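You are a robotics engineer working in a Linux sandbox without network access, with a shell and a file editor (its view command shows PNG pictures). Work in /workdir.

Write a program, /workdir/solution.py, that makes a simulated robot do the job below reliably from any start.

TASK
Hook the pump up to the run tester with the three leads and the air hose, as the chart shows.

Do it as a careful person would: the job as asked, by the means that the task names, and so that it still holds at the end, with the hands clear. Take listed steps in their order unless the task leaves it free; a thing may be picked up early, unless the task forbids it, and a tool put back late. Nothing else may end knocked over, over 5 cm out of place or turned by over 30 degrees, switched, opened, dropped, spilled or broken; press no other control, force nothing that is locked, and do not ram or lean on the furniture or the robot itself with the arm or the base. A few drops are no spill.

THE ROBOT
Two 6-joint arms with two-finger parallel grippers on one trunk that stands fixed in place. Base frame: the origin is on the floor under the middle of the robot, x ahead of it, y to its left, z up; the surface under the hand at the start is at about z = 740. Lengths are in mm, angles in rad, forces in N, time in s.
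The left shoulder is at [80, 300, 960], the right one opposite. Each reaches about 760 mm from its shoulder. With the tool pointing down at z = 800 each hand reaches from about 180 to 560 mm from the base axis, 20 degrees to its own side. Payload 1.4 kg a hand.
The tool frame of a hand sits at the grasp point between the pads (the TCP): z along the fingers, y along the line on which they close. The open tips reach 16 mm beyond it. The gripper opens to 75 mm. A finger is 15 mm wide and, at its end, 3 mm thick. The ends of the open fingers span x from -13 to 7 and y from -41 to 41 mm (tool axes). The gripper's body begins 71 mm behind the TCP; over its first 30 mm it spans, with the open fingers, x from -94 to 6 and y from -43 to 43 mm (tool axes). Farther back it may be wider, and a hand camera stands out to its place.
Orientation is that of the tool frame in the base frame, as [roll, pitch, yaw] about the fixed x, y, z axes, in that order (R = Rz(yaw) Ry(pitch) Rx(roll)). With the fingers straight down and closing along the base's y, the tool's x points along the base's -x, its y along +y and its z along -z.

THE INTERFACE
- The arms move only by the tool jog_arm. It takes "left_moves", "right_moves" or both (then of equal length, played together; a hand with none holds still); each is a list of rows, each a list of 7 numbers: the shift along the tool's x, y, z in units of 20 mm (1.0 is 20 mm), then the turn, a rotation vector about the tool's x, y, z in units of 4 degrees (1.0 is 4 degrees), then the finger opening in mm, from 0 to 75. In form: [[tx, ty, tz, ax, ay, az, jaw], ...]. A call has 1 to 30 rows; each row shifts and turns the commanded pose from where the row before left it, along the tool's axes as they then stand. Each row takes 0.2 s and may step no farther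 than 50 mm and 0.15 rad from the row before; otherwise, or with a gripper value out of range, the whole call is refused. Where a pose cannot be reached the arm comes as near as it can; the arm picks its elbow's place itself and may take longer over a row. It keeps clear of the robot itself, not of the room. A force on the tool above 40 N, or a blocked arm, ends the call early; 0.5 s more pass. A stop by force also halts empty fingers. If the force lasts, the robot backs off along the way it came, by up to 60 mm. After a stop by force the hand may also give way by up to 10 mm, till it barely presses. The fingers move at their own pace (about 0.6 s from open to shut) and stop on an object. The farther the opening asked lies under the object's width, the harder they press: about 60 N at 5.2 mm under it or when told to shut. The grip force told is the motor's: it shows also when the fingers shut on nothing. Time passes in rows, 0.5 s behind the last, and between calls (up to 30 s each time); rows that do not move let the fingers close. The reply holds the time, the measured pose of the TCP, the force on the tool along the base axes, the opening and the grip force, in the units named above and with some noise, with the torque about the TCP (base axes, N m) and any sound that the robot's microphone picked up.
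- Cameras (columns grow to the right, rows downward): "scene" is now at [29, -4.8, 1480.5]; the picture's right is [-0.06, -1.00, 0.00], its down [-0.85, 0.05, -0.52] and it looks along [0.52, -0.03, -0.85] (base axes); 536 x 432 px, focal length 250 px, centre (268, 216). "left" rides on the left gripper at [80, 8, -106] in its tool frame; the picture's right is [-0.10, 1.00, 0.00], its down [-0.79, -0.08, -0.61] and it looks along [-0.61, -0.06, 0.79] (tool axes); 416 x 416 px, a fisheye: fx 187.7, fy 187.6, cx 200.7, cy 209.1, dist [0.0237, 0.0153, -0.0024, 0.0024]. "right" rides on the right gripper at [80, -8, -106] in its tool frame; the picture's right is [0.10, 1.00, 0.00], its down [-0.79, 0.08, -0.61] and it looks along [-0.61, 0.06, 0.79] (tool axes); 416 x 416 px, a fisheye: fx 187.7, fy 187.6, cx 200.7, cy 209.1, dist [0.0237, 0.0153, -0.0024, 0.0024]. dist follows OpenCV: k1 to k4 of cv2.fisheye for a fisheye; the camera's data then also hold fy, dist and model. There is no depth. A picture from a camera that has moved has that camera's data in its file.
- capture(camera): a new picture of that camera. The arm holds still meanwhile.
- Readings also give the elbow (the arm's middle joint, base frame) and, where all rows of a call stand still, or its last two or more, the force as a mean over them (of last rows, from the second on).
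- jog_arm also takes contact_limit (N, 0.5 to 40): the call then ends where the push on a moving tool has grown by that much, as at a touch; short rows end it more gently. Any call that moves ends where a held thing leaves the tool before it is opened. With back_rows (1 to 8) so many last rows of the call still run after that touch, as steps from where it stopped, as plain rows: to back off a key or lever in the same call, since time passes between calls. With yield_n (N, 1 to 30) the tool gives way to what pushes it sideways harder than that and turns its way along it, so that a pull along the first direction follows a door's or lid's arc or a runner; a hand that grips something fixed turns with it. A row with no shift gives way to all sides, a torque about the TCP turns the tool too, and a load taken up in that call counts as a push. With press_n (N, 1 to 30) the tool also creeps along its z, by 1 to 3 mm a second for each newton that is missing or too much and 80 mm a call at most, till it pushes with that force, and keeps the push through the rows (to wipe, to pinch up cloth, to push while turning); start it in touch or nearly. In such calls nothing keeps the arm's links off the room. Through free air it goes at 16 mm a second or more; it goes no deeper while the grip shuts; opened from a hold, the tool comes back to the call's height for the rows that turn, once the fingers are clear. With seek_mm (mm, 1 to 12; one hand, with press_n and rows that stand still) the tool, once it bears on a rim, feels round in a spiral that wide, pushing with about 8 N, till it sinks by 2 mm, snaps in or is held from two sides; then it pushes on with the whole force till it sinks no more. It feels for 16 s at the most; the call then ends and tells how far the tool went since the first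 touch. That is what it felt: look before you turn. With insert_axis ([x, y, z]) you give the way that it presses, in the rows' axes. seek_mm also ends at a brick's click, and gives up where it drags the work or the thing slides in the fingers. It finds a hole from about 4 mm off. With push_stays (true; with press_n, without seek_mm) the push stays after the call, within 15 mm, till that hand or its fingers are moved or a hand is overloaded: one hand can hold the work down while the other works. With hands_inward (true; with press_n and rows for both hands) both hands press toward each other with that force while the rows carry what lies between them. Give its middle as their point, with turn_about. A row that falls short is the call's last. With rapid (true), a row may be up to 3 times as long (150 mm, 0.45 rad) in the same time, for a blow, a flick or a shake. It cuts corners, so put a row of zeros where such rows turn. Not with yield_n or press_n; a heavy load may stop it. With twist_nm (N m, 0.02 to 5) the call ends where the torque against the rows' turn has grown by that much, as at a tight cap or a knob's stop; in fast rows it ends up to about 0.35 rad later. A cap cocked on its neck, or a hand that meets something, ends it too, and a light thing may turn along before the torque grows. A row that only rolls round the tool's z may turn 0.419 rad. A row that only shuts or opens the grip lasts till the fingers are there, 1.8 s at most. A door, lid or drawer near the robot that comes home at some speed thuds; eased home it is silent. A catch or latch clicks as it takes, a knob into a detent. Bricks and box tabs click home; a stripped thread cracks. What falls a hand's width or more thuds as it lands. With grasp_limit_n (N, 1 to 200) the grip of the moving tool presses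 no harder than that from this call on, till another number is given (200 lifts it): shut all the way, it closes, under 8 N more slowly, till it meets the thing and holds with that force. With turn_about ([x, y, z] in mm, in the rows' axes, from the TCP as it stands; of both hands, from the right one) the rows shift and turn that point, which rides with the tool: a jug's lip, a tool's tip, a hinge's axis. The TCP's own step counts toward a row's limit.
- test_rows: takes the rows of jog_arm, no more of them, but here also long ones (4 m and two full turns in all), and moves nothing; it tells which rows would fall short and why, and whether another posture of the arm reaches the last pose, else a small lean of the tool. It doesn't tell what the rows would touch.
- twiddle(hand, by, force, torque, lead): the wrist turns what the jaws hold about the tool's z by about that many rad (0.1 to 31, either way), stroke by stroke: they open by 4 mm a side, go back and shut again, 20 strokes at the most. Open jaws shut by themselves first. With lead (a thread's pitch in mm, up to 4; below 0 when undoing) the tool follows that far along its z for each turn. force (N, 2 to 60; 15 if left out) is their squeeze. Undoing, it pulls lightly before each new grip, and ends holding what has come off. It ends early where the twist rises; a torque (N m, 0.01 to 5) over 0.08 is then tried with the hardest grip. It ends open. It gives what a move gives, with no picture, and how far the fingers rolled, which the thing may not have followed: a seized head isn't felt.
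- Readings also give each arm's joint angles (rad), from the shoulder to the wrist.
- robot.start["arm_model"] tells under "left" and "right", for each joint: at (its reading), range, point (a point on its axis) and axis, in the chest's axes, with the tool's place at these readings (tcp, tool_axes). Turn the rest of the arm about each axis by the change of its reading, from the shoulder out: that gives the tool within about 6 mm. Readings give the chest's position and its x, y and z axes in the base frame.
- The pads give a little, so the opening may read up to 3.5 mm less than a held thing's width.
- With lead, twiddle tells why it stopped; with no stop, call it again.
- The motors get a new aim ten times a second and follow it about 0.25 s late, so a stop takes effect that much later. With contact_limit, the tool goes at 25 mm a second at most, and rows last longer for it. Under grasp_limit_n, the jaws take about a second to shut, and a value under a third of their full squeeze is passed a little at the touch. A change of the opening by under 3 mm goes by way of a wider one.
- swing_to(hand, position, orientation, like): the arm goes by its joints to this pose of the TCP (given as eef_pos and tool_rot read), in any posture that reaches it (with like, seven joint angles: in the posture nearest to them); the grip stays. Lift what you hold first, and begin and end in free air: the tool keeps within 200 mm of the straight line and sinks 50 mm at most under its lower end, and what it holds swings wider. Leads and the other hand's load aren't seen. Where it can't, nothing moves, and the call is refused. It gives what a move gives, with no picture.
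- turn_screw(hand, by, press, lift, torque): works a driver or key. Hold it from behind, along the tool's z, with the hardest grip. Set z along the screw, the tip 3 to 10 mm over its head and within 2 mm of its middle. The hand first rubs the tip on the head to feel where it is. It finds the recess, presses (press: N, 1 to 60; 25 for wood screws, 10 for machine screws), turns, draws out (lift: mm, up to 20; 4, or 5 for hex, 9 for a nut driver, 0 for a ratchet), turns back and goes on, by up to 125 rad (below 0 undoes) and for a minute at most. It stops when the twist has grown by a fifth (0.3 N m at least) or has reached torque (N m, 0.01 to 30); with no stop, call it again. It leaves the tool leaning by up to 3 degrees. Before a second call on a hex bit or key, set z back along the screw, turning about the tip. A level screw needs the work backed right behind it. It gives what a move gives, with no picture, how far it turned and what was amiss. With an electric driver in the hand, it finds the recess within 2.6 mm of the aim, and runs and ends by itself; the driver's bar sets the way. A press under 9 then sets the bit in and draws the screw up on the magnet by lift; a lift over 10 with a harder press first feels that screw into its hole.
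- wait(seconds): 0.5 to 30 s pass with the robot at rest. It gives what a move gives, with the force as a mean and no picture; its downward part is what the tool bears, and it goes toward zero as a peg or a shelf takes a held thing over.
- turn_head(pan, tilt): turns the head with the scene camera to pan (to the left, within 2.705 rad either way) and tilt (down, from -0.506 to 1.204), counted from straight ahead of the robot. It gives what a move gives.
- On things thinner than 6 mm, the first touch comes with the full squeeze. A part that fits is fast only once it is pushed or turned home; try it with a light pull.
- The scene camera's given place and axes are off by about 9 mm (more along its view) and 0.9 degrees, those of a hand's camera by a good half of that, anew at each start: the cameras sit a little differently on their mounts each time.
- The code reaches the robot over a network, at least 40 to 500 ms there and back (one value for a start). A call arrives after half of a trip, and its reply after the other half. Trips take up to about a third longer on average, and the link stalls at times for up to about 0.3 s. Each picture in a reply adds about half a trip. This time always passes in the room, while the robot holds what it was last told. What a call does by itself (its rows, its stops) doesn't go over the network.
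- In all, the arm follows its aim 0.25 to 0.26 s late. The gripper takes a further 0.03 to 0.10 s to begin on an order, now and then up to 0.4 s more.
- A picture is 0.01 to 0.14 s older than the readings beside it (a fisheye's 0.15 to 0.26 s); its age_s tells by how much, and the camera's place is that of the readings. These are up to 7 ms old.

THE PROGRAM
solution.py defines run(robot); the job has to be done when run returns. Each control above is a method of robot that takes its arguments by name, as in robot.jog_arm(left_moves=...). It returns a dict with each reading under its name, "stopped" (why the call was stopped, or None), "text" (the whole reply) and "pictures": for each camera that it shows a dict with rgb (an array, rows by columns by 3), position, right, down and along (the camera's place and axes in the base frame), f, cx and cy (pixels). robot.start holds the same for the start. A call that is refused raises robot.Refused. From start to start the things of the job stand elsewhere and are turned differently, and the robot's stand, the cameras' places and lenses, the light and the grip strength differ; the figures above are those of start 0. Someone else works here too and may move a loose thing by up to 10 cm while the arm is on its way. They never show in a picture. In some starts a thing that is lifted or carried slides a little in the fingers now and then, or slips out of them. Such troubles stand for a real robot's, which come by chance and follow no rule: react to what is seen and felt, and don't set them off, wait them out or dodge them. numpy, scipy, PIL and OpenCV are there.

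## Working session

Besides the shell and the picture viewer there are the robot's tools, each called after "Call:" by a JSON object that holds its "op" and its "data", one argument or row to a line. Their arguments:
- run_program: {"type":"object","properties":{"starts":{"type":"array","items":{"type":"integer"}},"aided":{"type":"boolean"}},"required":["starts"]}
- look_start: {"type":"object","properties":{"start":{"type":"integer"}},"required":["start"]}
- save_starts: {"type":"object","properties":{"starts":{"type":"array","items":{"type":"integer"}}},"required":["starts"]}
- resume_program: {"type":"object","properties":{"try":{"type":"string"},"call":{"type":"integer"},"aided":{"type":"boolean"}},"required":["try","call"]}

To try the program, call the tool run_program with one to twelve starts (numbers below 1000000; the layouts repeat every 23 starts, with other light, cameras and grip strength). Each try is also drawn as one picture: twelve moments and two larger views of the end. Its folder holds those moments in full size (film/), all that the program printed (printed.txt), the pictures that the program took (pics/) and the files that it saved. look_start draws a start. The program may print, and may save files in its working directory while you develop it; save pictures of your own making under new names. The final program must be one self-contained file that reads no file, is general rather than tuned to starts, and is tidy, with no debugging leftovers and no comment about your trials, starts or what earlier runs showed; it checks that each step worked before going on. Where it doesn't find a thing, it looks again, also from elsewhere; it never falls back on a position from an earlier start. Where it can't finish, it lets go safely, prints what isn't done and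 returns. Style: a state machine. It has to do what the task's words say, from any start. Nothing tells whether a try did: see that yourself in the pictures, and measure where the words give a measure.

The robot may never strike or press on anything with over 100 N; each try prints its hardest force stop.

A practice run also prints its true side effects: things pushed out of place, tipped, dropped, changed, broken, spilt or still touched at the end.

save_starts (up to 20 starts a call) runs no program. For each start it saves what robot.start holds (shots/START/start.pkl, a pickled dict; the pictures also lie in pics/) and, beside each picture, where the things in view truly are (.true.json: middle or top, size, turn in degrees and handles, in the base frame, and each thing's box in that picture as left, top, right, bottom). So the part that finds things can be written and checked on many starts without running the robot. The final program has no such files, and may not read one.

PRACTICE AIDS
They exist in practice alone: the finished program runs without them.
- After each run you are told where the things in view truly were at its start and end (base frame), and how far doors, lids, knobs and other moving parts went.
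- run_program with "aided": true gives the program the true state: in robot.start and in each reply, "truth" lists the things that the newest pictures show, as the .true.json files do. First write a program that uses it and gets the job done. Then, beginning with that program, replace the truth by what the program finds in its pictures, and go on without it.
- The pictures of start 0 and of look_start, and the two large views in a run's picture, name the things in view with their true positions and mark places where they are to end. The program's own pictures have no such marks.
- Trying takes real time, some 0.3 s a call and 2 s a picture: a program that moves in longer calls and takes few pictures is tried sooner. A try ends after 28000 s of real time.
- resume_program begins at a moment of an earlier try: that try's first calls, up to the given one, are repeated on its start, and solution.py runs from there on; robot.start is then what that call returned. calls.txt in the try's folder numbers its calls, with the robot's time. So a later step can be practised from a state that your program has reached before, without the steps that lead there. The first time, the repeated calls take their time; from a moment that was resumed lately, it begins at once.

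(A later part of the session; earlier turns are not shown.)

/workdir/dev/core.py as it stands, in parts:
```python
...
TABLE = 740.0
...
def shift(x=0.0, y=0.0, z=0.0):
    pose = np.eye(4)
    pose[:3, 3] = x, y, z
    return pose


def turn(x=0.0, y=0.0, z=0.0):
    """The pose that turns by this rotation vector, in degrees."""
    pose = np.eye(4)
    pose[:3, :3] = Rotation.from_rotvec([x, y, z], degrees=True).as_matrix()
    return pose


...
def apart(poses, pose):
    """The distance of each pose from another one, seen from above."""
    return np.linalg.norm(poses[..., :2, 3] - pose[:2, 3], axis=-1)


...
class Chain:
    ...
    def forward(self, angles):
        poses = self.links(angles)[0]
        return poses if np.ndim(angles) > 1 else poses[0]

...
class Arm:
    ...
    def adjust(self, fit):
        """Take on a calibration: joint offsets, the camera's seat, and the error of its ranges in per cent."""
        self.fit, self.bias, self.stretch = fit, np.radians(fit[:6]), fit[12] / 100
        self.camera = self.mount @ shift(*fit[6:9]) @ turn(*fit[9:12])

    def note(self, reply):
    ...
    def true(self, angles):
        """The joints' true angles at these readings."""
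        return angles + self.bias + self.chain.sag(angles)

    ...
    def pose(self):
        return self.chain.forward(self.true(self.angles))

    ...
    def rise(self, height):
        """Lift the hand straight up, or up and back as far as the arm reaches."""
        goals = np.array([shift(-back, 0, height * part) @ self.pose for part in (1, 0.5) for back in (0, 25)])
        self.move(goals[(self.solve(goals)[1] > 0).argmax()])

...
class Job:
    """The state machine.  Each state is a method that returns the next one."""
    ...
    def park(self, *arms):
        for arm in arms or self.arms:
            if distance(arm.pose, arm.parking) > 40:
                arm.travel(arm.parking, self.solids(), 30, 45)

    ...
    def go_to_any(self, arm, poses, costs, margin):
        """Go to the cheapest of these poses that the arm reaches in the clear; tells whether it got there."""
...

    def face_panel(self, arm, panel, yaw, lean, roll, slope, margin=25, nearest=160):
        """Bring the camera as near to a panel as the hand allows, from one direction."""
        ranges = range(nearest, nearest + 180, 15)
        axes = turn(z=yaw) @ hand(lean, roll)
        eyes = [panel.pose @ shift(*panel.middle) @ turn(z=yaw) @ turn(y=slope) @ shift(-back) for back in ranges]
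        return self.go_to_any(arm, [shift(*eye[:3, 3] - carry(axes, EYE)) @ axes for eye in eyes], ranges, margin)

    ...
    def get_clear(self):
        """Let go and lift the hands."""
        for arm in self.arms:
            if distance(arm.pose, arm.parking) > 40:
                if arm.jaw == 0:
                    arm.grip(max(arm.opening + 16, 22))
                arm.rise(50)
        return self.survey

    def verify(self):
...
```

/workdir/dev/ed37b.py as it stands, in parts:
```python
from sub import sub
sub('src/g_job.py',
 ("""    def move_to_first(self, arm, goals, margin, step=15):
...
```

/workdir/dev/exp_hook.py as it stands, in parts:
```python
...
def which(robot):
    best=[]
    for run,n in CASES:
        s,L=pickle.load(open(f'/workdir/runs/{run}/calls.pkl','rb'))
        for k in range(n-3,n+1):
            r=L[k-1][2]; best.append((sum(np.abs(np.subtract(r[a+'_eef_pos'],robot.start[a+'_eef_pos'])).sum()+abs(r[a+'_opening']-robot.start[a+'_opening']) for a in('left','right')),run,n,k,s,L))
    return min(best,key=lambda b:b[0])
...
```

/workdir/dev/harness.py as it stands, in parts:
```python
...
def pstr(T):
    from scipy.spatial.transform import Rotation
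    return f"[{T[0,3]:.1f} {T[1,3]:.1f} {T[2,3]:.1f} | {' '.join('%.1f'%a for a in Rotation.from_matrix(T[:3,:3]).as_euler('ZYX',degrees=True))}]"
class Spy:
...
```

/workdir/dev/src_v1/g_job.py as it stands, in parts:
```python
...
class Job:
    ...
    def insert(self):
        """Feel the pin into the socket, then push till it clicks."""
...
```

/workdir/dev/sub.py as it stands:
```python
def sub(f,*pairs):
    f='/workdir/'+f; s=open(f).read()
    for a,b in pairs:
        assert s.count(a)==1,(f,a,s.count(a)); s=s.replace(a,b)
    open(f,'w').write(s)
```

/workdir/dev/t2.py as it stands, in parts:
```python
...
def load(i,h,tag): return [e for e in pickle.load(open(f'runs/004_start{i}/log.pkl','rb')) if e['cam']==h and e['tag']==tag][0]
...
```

View /workdir/v/hook_037_start169.png

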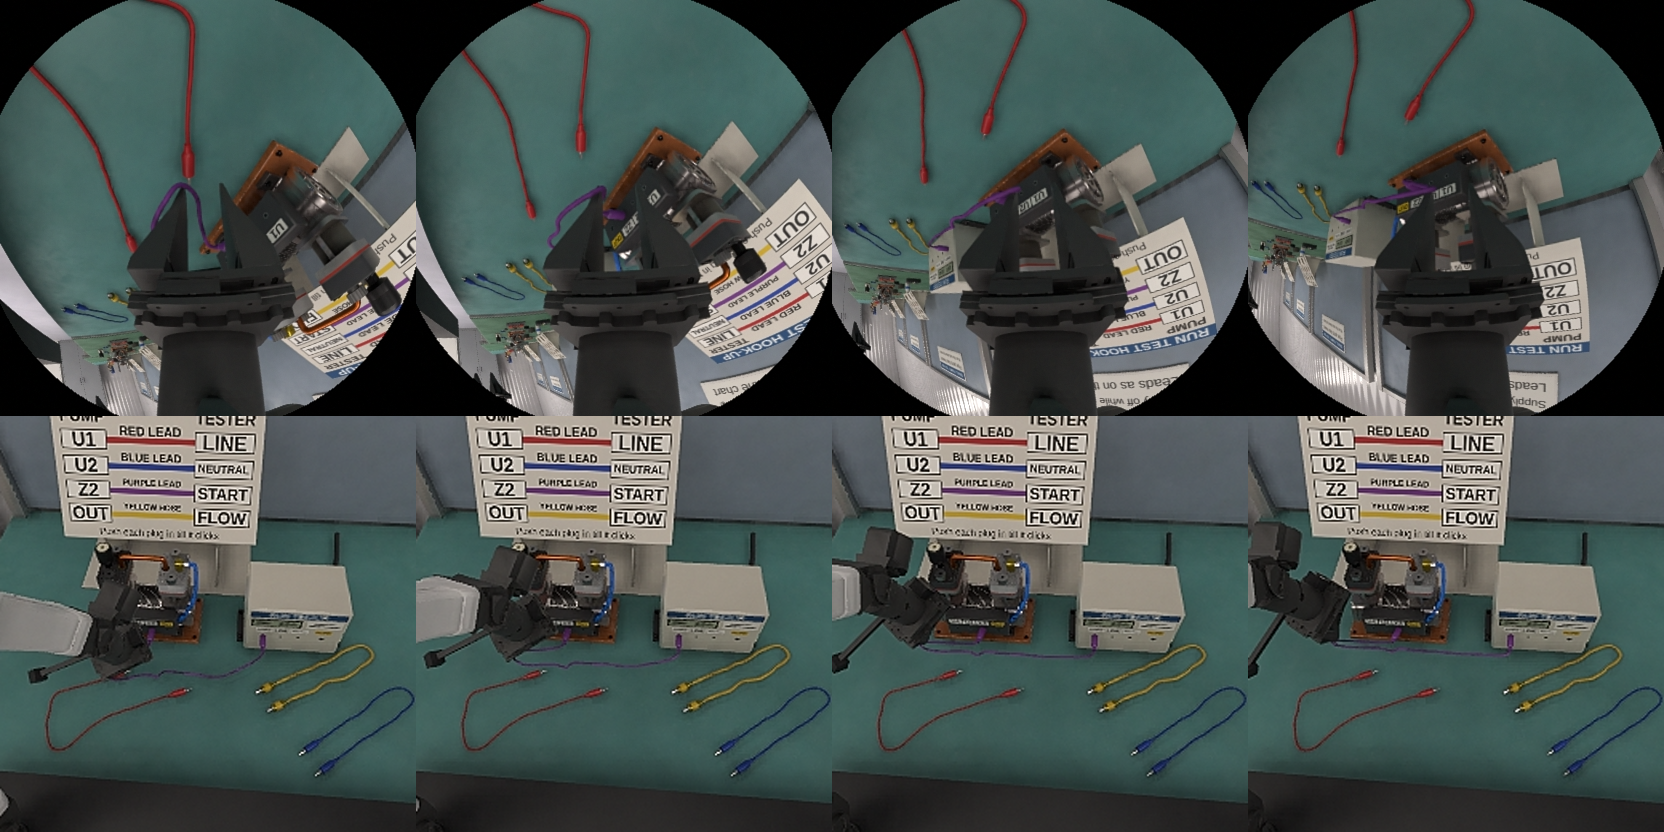

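View /workdir/v/hook_031_start79.png

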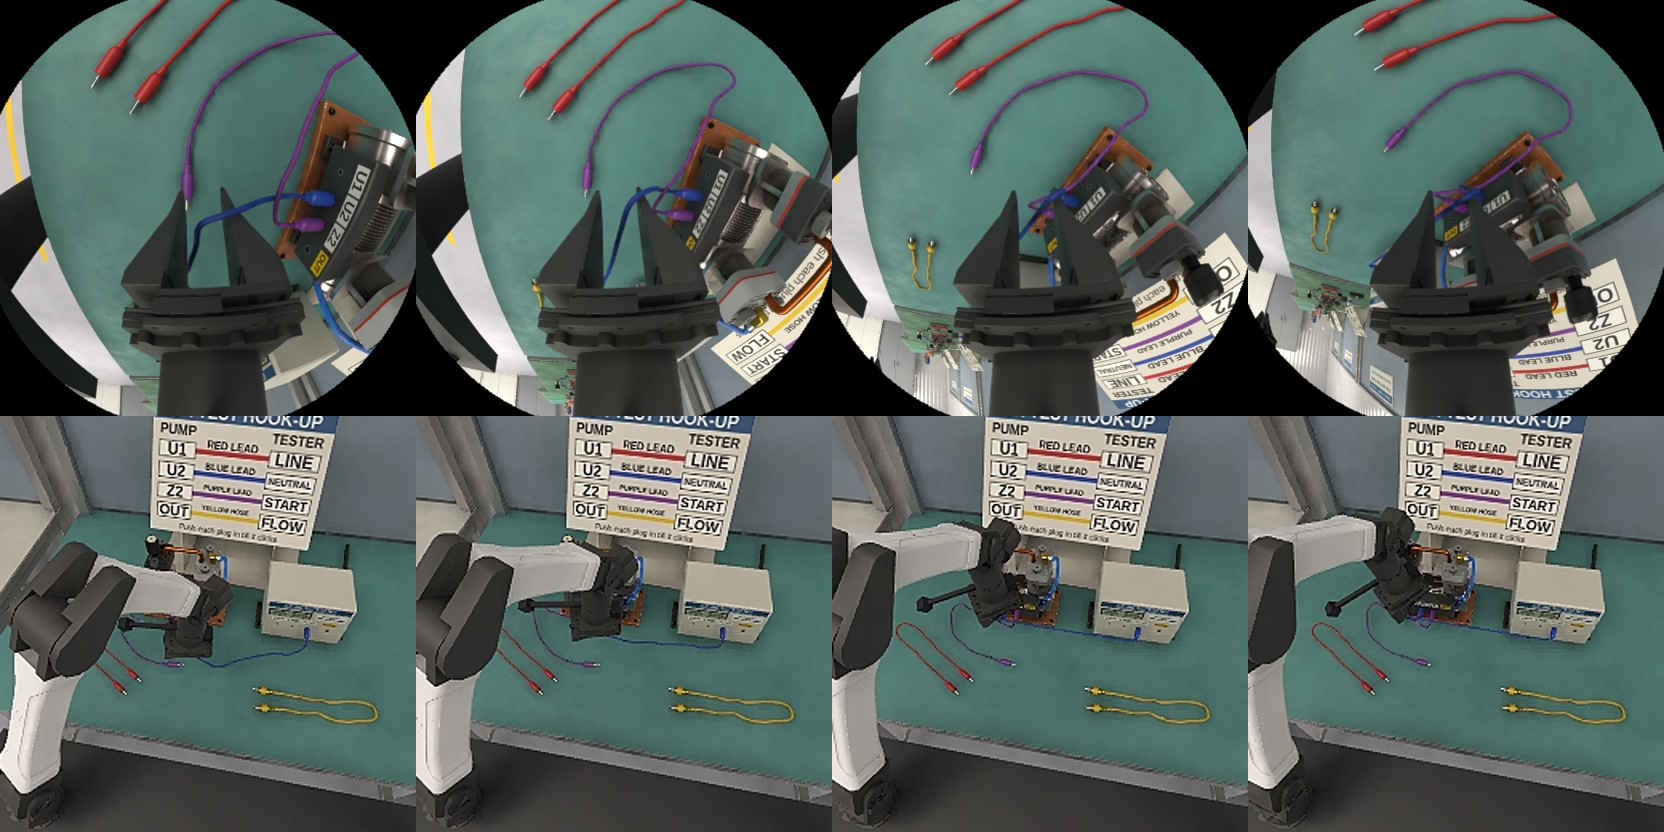

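View /workdir/runs/038_start169/film.png

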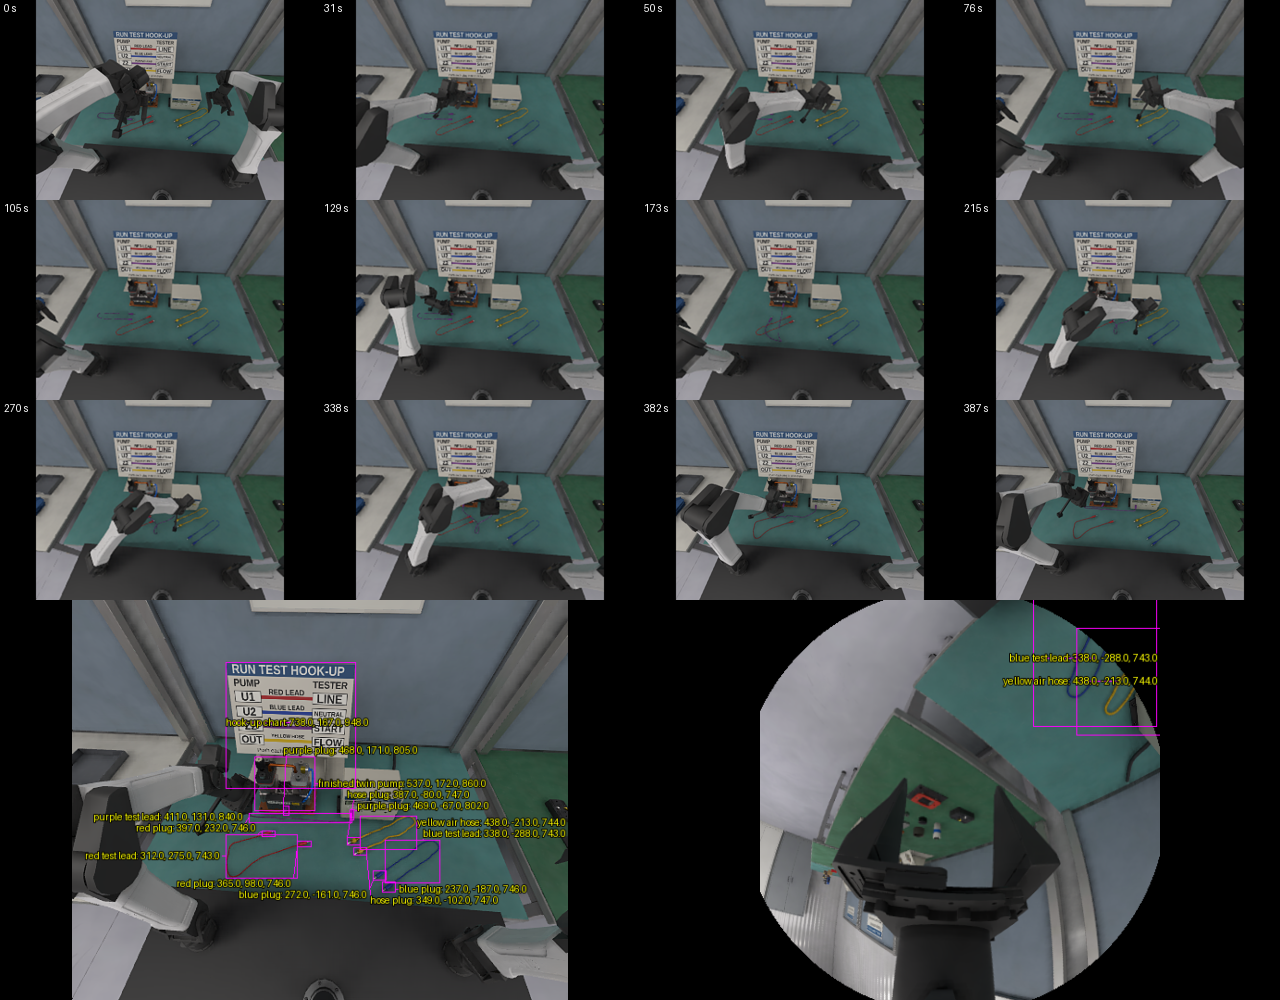

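```bash
cd /workdir/dev && cat > ed40.py <<'E'
from sub import sub
sub('src/g_job.py',
 ("""    def face_panel(self, arm,""","""    def shed_cables(self, arm):
        \"\"\"Lift the hand high, fingers down, so that a cable that lies round one of them slides off.\"\"\"
        x, y, z = arm.pose[:3, 3]
        axes, righting = shift(-x, -y, -z) @ arm.pose, np.degrees(np.cross(arm.pose[:3, 2], [0, 0, -1]))
        ways = list(product((240, 210, 180, 150), (0, 40, 80), (1, 0.5, 0)))
        poses = [shift(x - back, y, TABLE + height) @ turn(*part * righting) @ axes for height, back, part in ways]
        self.go_to_any(arm, poses, np.dot(ways, [-1, 0.6, -np.linalg.norm(righting)]), 20)

    def face_panel(self, arm,"""),
 ("""                arm.rise(50)
""","""                arm.rise(50)
                self.shed_cables(arm)
"""))
E
python3 ed40.py && python3 build.py && cat > exp_hook2.py <<'E'
from exp_hook import *
from core import *
def main(robot):
    d,run,n,k,s,L=which(robot); print(run,n,k,d)
    e=[e for e in pickle.load(open(f'/workdir/runs/{run}/log.pkl','rb')) if e['n']<=n][-1]
    spy=Spy(robot); spy.start=pickle.load(open(f"/workdir/shots/{int(run.split('start')[1])%23}/start.pkl",'rb')); spy.start.update(s)
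    job=Job(spy)
    for a,dd,p,P in zip(job.arms,e['arms'],job.panels,e['panels']): a.note(robot.start); a.adjust(dd['fit']); p.pose=P; a.jaw=min(75,a.opening)
    for l,pl in zip(job.leads,e['plugged']): l.plugged={job.panels[i] for i in pl}
    arm=min(job.arms,key=lambda a:a.pose[2,3]); side=arm.name; tiles=[]
    def shot():
        r=robot.capture(camera=side); a=r['pictures'][side]['rgb']; b=robot.capture(camera='scene')['pictures']['scene']['rgb']
        tiles.append(np.vstack([a,cv2.resize(b[90:350,138:398],(416,416),interpolation=cv2.INTER_CUBIC)])[...,::-1]); print(pstr(arm.pose),getattr(spy,'last',{}).get(side+'_force'))
    shot(); job.shed_cables(arm); shot(); job.park(); shot()
    cv2.imwrite(f'/workdir/v/hook_{run}.png',np.hstack(tiles))
E
cat > t106.py <<'E'
from harness import *
from core import *
import glob,collections
R=type('R',(),dict(start=pickle.load(open('/workdir/shots/0/start.pkl','rb'))))
C=collections.Counter(); T=[]
for d in sorted(glob.glob('/workdir/runs/037*')):
    s,L=pickle.load(open(d+'/calls.pkl','rb')); E=pickle.load(open(d+'/log.pkl','rb')); job=Job(R)
    for n in map(int,re.findall(r'== get_clear #\d+.*\n(?: .*\n)*== survey #(\d+)',open(d+'/out.txt').read())):
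        e=[e for e in E if e['n']<=n][-1]
        for a,dd,p,P in zip(job.arms,e['arms'],job.panels,e['panels']): a.note(L[n-1][2]) if 'left_eef_pos' in L[n-1][2] else 0; a.adjust(dd['fit']); p.pose=P; a.jaw=min(75,a.opening)
        for l,pl in zip(job.leads,e['plugged']): l.plugged={job.panels[i] for i in pl}
        arm=min(job.arms,key=lambda a:a.pose[2,3]); a0=arm.pose; path=[]
        def go(q): path.extend(arm.chain.forward(arm.true(q))); arm.angles=q[-1]
        arm.go=go; t=time.time(); job.shed_cables(arm); T.append(time.time()-t)
        far=max([apart(p,a0) for p in path],default=0)
        C[int(round(arm.pose[2,3]-740,-1)),int(round(a0[0,3]-arm.pose[0,3],-1))]+=1
        if far>90 or not path or a0[2,3]>900: print(d[-8:],n,arm.name,pstr(a0),pstr(arm.pose),len(path),round(far))
print(C,np.mean(T))
E
python3 t106.py; cd ..; cat > solution.py <<'E'
import sys; sys.path.insert(0,'/workdir/dev')
import exp_hook2
def run(robot): exp_hook2.main(robot)
E
```

```text
start169 177 left [409.1 277.9 937.8 | 157.6 28.8 -174.0] [409.1 277.9 980.0 | 156.4 15.1 -177.1] 5 2
start170 586 left [201.0 539.6 1000.5 | -124.8 20.0 -179.8] [201.0 539.6 980.0 | -124.9 0.4 -180.0] 6 0
start170 588 left [201.0 539.6 1000.5 | -124.8 20.0 -179.8] [201.0 539.6 980.0 | -124.9 0.4 -180.0] 6 0
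start173 131 left [563.2 402.1 828.8 | 101.0 25.1 178.3] [483.2 402.1 950.0 | 101.4 0.8 180.0] 9 125
Counter({(240, 0): 117, (240, 40): 15, (210, 80): 11, (240, 80): 3, (210, 0): 3, (210, 40): 3, (180, 0): 1, (180, 80): 1}) 0.019419458005335424
```

Call:
{"op": "resume_program", "data": {
  "try": "037_start169",
  "call": 175
}}

```text
start 169: the program crashed; ended at 382 s after 2 calls; force stops 0; side effects: hk purple lead is still touched; picture: runs/040_start169/film.png
truly, at the start (base frame, mm): red test lead middle [318.0, 233.0, 743.0]; red plug middle [365.0, 98.0, 746.0], turned 28.0 degrees; red plug middle [404.0, 118.0, 746.0], turned 28.0 degrees; blue test lead middle [338.0, -288.0, 743.0]; blue plug middle [237.0, -187.0, 746.0], turned 36.0 degrees; blue plug middle [272.0, -161.0, 746.0], turned 36.0 degrees; purple test lead middle [391.0, 395.0, 743.0]; purple plug middle [372.0, 253.0, 746.0], turned 1.0 degrees; purple plug middle [416.0, 254.0, 746.0], turned 1.0 degrees; yellow air hose middle [438.0, -213.0, 744.0]; hose plug middle [349.0, -102.0, 747.0], turned 30.0 degrees; hose plug middle [387.0, -80.0, 747.0], turned 30.0 degrees; finished twin pump middle [537.0, 172.0, 859.0], turned -90.0 degrees
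truly, at the end (base frame, mm): red test lead middle [312.0, 275.0, 743.0]; red plug middle [365.0, 98.0, 746.0], turned 23.0 degrees; red plug middle [397.0, 232.0, 746.0], turned 25.0 degrees; blue test lead middle [338.0, -288.0, 743.0]; blue plug middle [237.0, -187.0, 746.0], turned 36.0 degrees; blue plug middle [272.0, -161.0, 746.0], turned 36.0 degrees; purple test lead middle [395.0, 113.0, 788.0]; purple plug middle [469.0, -68.0, 802.0], turned -91.0 degrees; purple plug middle [468.0, 166.0, 802.0], turned 92.0 degrees; yellow air hose middle [438.0, -213.0, 744.0]; hose plug middle [349.0, -102.0, 747.0], turned 30.0 degrees; hose plug middle [387.0, -80.0, 747.0], turned 30.0 degrees; finished twin pump middle [537.0, 172.0, 859.0], turned -90.0 degrees; hook-up chart middle [738.0, 167.0, 948.0], turned -90.0 degrees
037_start169 175 175 0.8999999999999417
Traceback (most recent call last):
  File "solution.py", line 3, in run
    def run(robot): exp_hook2.main(robot)
                    ~~~~~~~~~~~~~~^^^^^^^
  File "/workdir/dev/exp_hook2.py", line 14, in main
    shot(); job.shed_cables(arm); shot(); job.park(); shot()
    ~~~~^^
  File "/workdir/dev/exp_hook2.py", line 13, in shot
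    tiles.append(np.vstack([a,cv2.resize(b[90:350,138:398],(416,416),interpolation=cv2.INTER_CUBIC)])[...,::-1]); print(pstr(arm.pose),getattr(spy,'last',{}).get(side+'_force'))
                                                                                                                                       ^^^^^^^^^^^^^^^^^^^^^^^^^^
AttributeError: 'function' object has no attribute 'get'
```

Call:
{"op": "resume_program", "data": {
  "try": "031_start79",
  "call": 232
}}

```text
start 79: the program crashed; ended at 680 s after 0 calls; force stops 0; side effects: hk blue lead is still touched; picture: runs/041_start79/film.png
truly, at the start (base frame, mm): red test lead middle [415.0, 393.0, 743.0]; red plug middle [321.0, 285.0, 746.0], turned -32.0 degrees; red plug middle [359.0, 262.0, 746.0], turned -32.0 degrees; blue test lead middle [395.0, -230.0, 743.0]; blue plug middle [453.0, -100.0, 746.0], turned -28.0 degrees; blue plug middle [490.0, -123.0, 746.0], turned -34.0 degrees; purple test lead middle [479.0, 273.0, 743.0]; purple plug middle [443.0, 141.0, 746.0], turned -19.0 degrees; purple plug middle [484.0, 127.0, 746.0], turned -19.0 degrees; yellow air hose middle [371.0, -194.0, 746.0]; hose plug middle [329.0, -57.0, 747.0], turned 9.0 degrees; hose plug middle [373.0, -51.0, 747.0], turned 9.0 degrees; finished twin pump middle [587.0, 172.0, 859.0], turned -90.0 degrees
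truly, at the end (base frame, mm): red test lead middle [415.0, 393.0, 743.0]; red plug middle [321.0, 285.0, 746.0], turned -32.0 degrees; red plug middle [359.0, 261.0, 746.0], turned -32.0 degrees; blue test lead middle [433.0, 52.0, 796.0]; blue plug middle [519.0, 194.0, 802.0], turned -90.0 degrees; purple test lead middle [468.0, 274.0, 776.0]; purple plug middle [403.0, 172.0, 746.0], turned -176.0 degrees; purple plug middle [519.0, 166.0, 802.0], turned -89.0 degrees; yellow air hose middle [355.0, -195.0, 744.0]; hose plug middle [329.0, -57.0, 747.0], turned 5.0 degrees; hose plug middle [371.0, -52.0, 747.0], turned -1.0 degrees; finished twin pump middle [588.0, 172.0, 859.0], turned -90.0 degrees; hook-up chart middle [799.0, 86.0, 948.0], turned -93.0 degrees
031_start79 232 232 27.300000000000054
Traceback (most recent call last):
  File "solution.py", line 3, in run
    def run(robot): exp_hook2.main(robot)
                    ~~~~~~~~~~~~~~^^^^^^^
  File "/workdir/dev/exp_hook2.py", line 5, in main
    e=[e for e in pickle.load(open(f'/workdir/runs/{run}/log.pkl','rb')) if e['n']<=n][-1]
                              ~~~~^^^^^^^^^^^^^^^^^^^^^^^^^^^^^^^^^^^^^
FileNotFoundError: [Errno 2] No such file or directory: '/workdir/runs/031_start79/log.pkl'
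```

```bash
cd /workdir; cp dev/solution_v9.py solution.py; python3 -c "
import cv2,numpy as np
cv2.imwrite('v/a.png',cv2.resize(np.hstack([cv2.imread('v/hook_037_start169.png'),cv2.imread('v/hook_031_start79.png')]),None,fx=0.65,fy=0.65,interpolation=cv2.INTER_AREA))"
```

```text
(no output)
```

View /workdir/v/a.png

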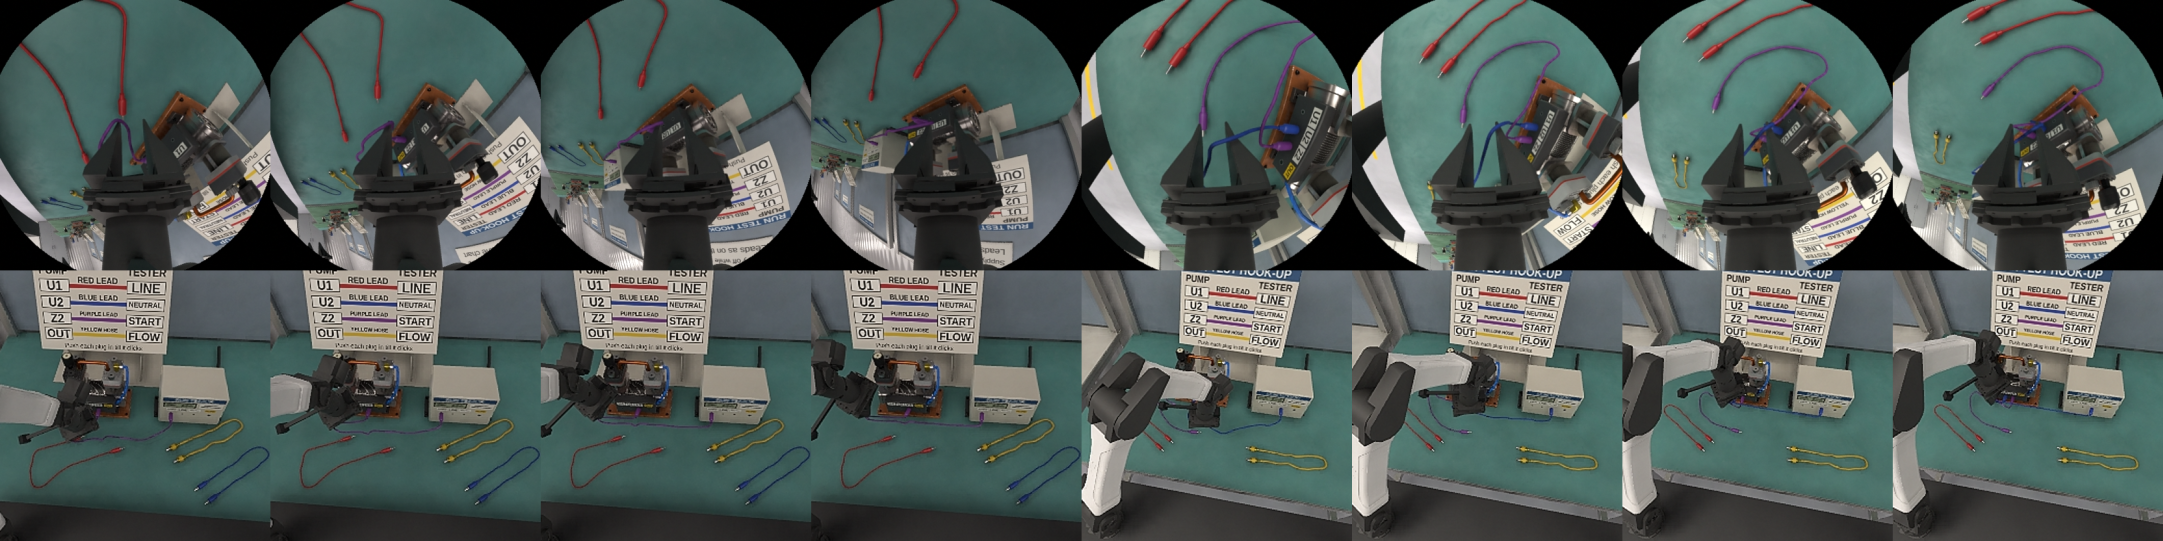

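```bash
cd /workdir/dev && python3 - <<'E'
from sub import sub
sub('dev/exp_hook2.py',("getattr(spy,'last',{})","vars(spy).get('last',{})"),
("    e=[e for e in pickle.load(open(f'/workdir/runs/{run}/log.pkl','rb')) if e['n']<=n][-1]\n",
"""    if run.startswith('031'): e=dict(arms=[dict(fit=np.zeros(13))]*2,panels=[shift(533,222,800),shift(533,-68,802)],plugged=[[],[0,1],[0],[]])
    else: e=[e for e in pickle.load(open(f'/workdir/runs/{run}/log.pkl','rb')) if e['n']<=n][-1]
"""))
E
cd ..; ls runs/036_start143 runs/033_start102; df -h /workdir | tail -1; cat > solution.py <<'E'
import sys; sys.path.insert(0,'/workdir/dev')
import exp_hook2
def run(robot): exp_hook2.main(robot)
E
```

```text
runs/033_start102:
calls.pkl
calls.txt
film
film.png
log.pkl
out.txt
pics
printed.txt
solution.py

runs/036_start143:
calls.pkl
calls.txt
film
film.png
log.pkl
out.txt
pics
printed.txt
solution.py
/dev/vda        252G  8.5G   73G  11% /
```

Call:
{"op": "resume_program", "data": {
  "try": "037_start169",
  "call": 175
}}

```text
start 169: the program ran to its end; ended at 391 s after 8 calls; force stops 0; side effects: none; picture: runs/042_start169/film.png
truly, at the start (base frame, mm): red test lead middle [318.0, 233.0, 743.0]; red plug middle [365.0, 98.0, 746.0], turned 28.0 degrees; red plug middle [404.0, 118.0, 746.0], turned 28.0 degrees; blue test lead middle [338.0, -288.0, 743.0]; blue plug middle [237.0, -187.0, 746.0], turned 36.0 degrees; blue plug middle [272.0, -161.0, 746.0], turned 36.0 degrees; purple test lead middle [391.0, 395.0, 743.0]; purple plug middle [372.0, 253.0, 746.0], turned 1.0 degrees; purple plug middle [416.0, 254.0, 746.0], turned 1.0 degrees; yellow air hose middle [438.0, -213.0, 744.0]; hose plug middle [349.0, -102.0, 747.0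], turned 30.0 degrees; hose plug middle [387.0, -80.0, 747.0], turned 30.0 degrees; finished twin pump middle [537.0, 172.0, 859.0], turned -90.0 degrees
truly, at the end (base frame, mm): red test lead middle [312.0, 275.0, 743.0]; red plug middle [365.0, 98.0, 746.0], turned 23.0 degrees; red plug middle [397.0, 232.0, 746.0], turned 25.0 degrees; blue test lead middle [338.0, -288.0, 743.0]; blue plug middle [237.0, -187.0, 746.0], turned 36.0 degrees; blue plug middle [272.0, -161.0, 746.0], turned 36.0 degrees; purple test lead middle [398.0, 107.0, 790.0]; purple plug middle [469.0, -68.0, 802.0], turned -91.0 degrees; purple plug middle [468.0, 166.0, 802.0], turned 89.0 degrees; yellow air hose middle [438.0, -213.0, 744.0]; hose plug middle [349.0, -102.0, 747.0], turned 30.0 degrees; hose plug middle [387.0, -80.0, 747.0], turned 30.0 degrees
037_start169 175 175 0.8999999999999417
[396.4 225.0 808.1 | 115.8 12.1 160.0] None
[395.3 223.6 982.6 | 117.7 0.3 179.2] [-1.3, 1.3, -0.6]
[200.6 540.6 999.4 | -125.1 19.6 179.8] [0.1, 0.4, 0.3]
```

Call:
{"op": "resume_program", "data": {
  "try": "031_start79",
  "call": 232
}}

```text
start 79: the program ran to its end; ended at 691 s after 8 calls; force stops 0; side effects: none; picture: runs/043_start79/film.png
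truly, at the start (base frame, mm): red test lead middle [415.0, 393.0, 743.0]; red plug middle [321.0, 285.0, 746.0], turned -32.0 degrees; red plug middle [359.0, 262.0, 746.0], turned -32.0 degrees; blue test lead middle [395.0, -230.0, 743.0]; blue plug middle [453.0, -100.0, 746.0], turned -28.0 degrees; blue plug middle [490.0, -123.0, 746.0], turned -34.0 degrees; purple test lead middle [479.0, 273.0, 743.0]; purple plug middle [443.0, 141.0, 746.0], turned -19.0 degrees; purple plug middle [484.0, 127.0, 746.0], turned -19.0 degrees; yellow air hose middle [371.0, -194.0, 746.0]; hose plug middle [329.0, -57.0, 747.0], turned 9.0 degrees; hose plug middle [373.0, -51.0, 747.0], turned 9.0 degrees; finished twin pump middle [587.0, 172.0, 859.0], turned -90.0 degrees
truly, at the end (base frame, mm): red test lead middle [415.0, 393.0, 743.0]; red plug middle [321.0, 285.0, 746.0], turned -32.0 degrees; red plug middle [359.0, 261.0, 746.0], turned -32.0 degrees; blue test lead middle [424.0, 41.0, 775.0]; purple test lead middle [467.0, 275.0, 772.0]; purple plug middle [403.0, 172.0, 746.0], turned -176.0 degrees; yellow air hose middle [355.0, -195.0, 744.0]; hose plug middle [329.0, -57.0, 747.0], turned 5.0 degrees; hose plug middle [371.0, -52.0, 747.0], turned -1.0 degrees
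031_start79 232 232 27.300000000000054
[402.8 178.6 805.9 | 107.5 -4.3 169.9] None
[401.7 180.6 980.7 | 107.1 -0.6 -179.6] [-0.3, -0.1, -1.1]
[201.2 538.9 997.4 | -125.0 19.5 -179.7] [0.5, 0.9, 0.2]
```

```bash
cd /workdir; cp dev/solution_v9.py solution.py; python3 -c "
import cv2,numpy as np
cv2.imwrite('v/a.png',cv2.resize(np.hstack([cv2.imread('v/hook_037_start169.png'),cv2.imread('v/hook_031_start79.png')]),None,fx=0.6,fy=0.6,interpolation=cv2.INTER_AREA))"
```

```text
(no output)
```

View /workdir/v/a.png

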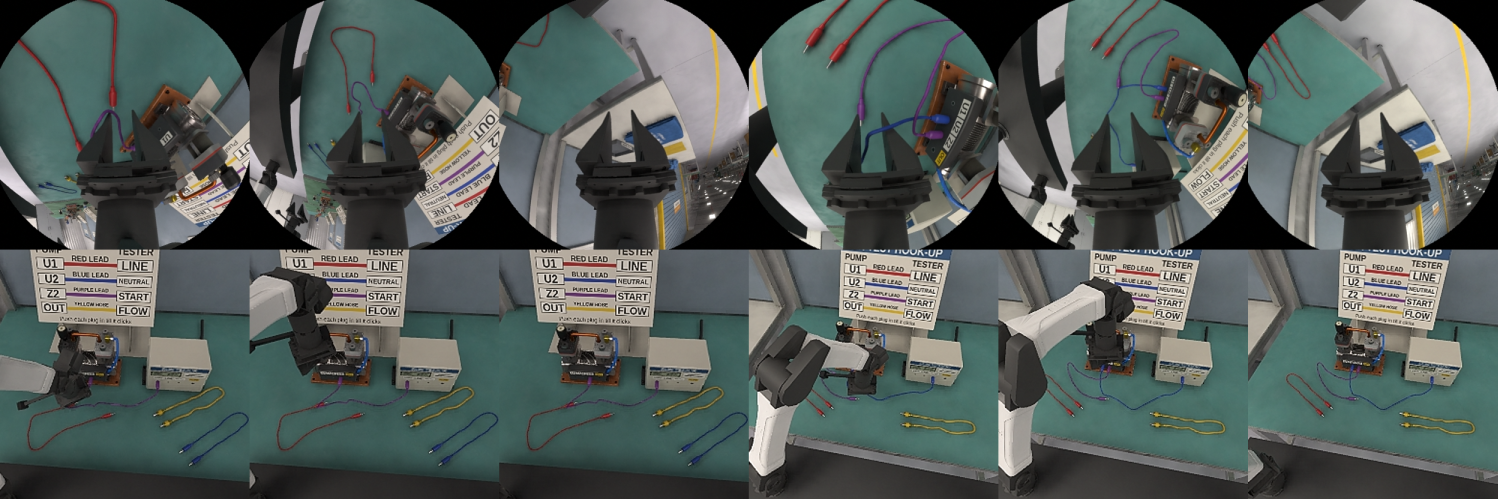

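```bash
cd /workdir/dev && python3 - <<'E'
from sub import sub
sub('src/g_job.py',("""        poses = [shift(x - back, y, TABLE + height) @ turn(*part * righting) @ axes for height, back, part in ways]
""","""        poses = [shift(x - back, y, max(z, TABLE + up)) @ turn(*part * righting) @ axes for up, back, part in ways]
"""))
E
./final.sh; python3 t106.py | tail -1; cd ..; awk 'length>120{print FILENAME": "FNR": "length}' solution.py; cp solution.py dev/solution_v10.py; cp -r src dev/src_v10; python3 -m pyflakes solution.py 2>&1 | head
```

```text
c508a831a1f409e4f8a89b242fc9f03c  solution.py
 1609  9491 85770 solution.py
Counter({(240, 0): 115, (240, 40): 15, (210, 80): 11, (240, 80): 3, (210, 0): 3, (210, 40): 3, (260, 0): 2, (180, 0): 1, (180, 80): 1}) 0.018460377470239417
python3.13: No module named pyflakes
```

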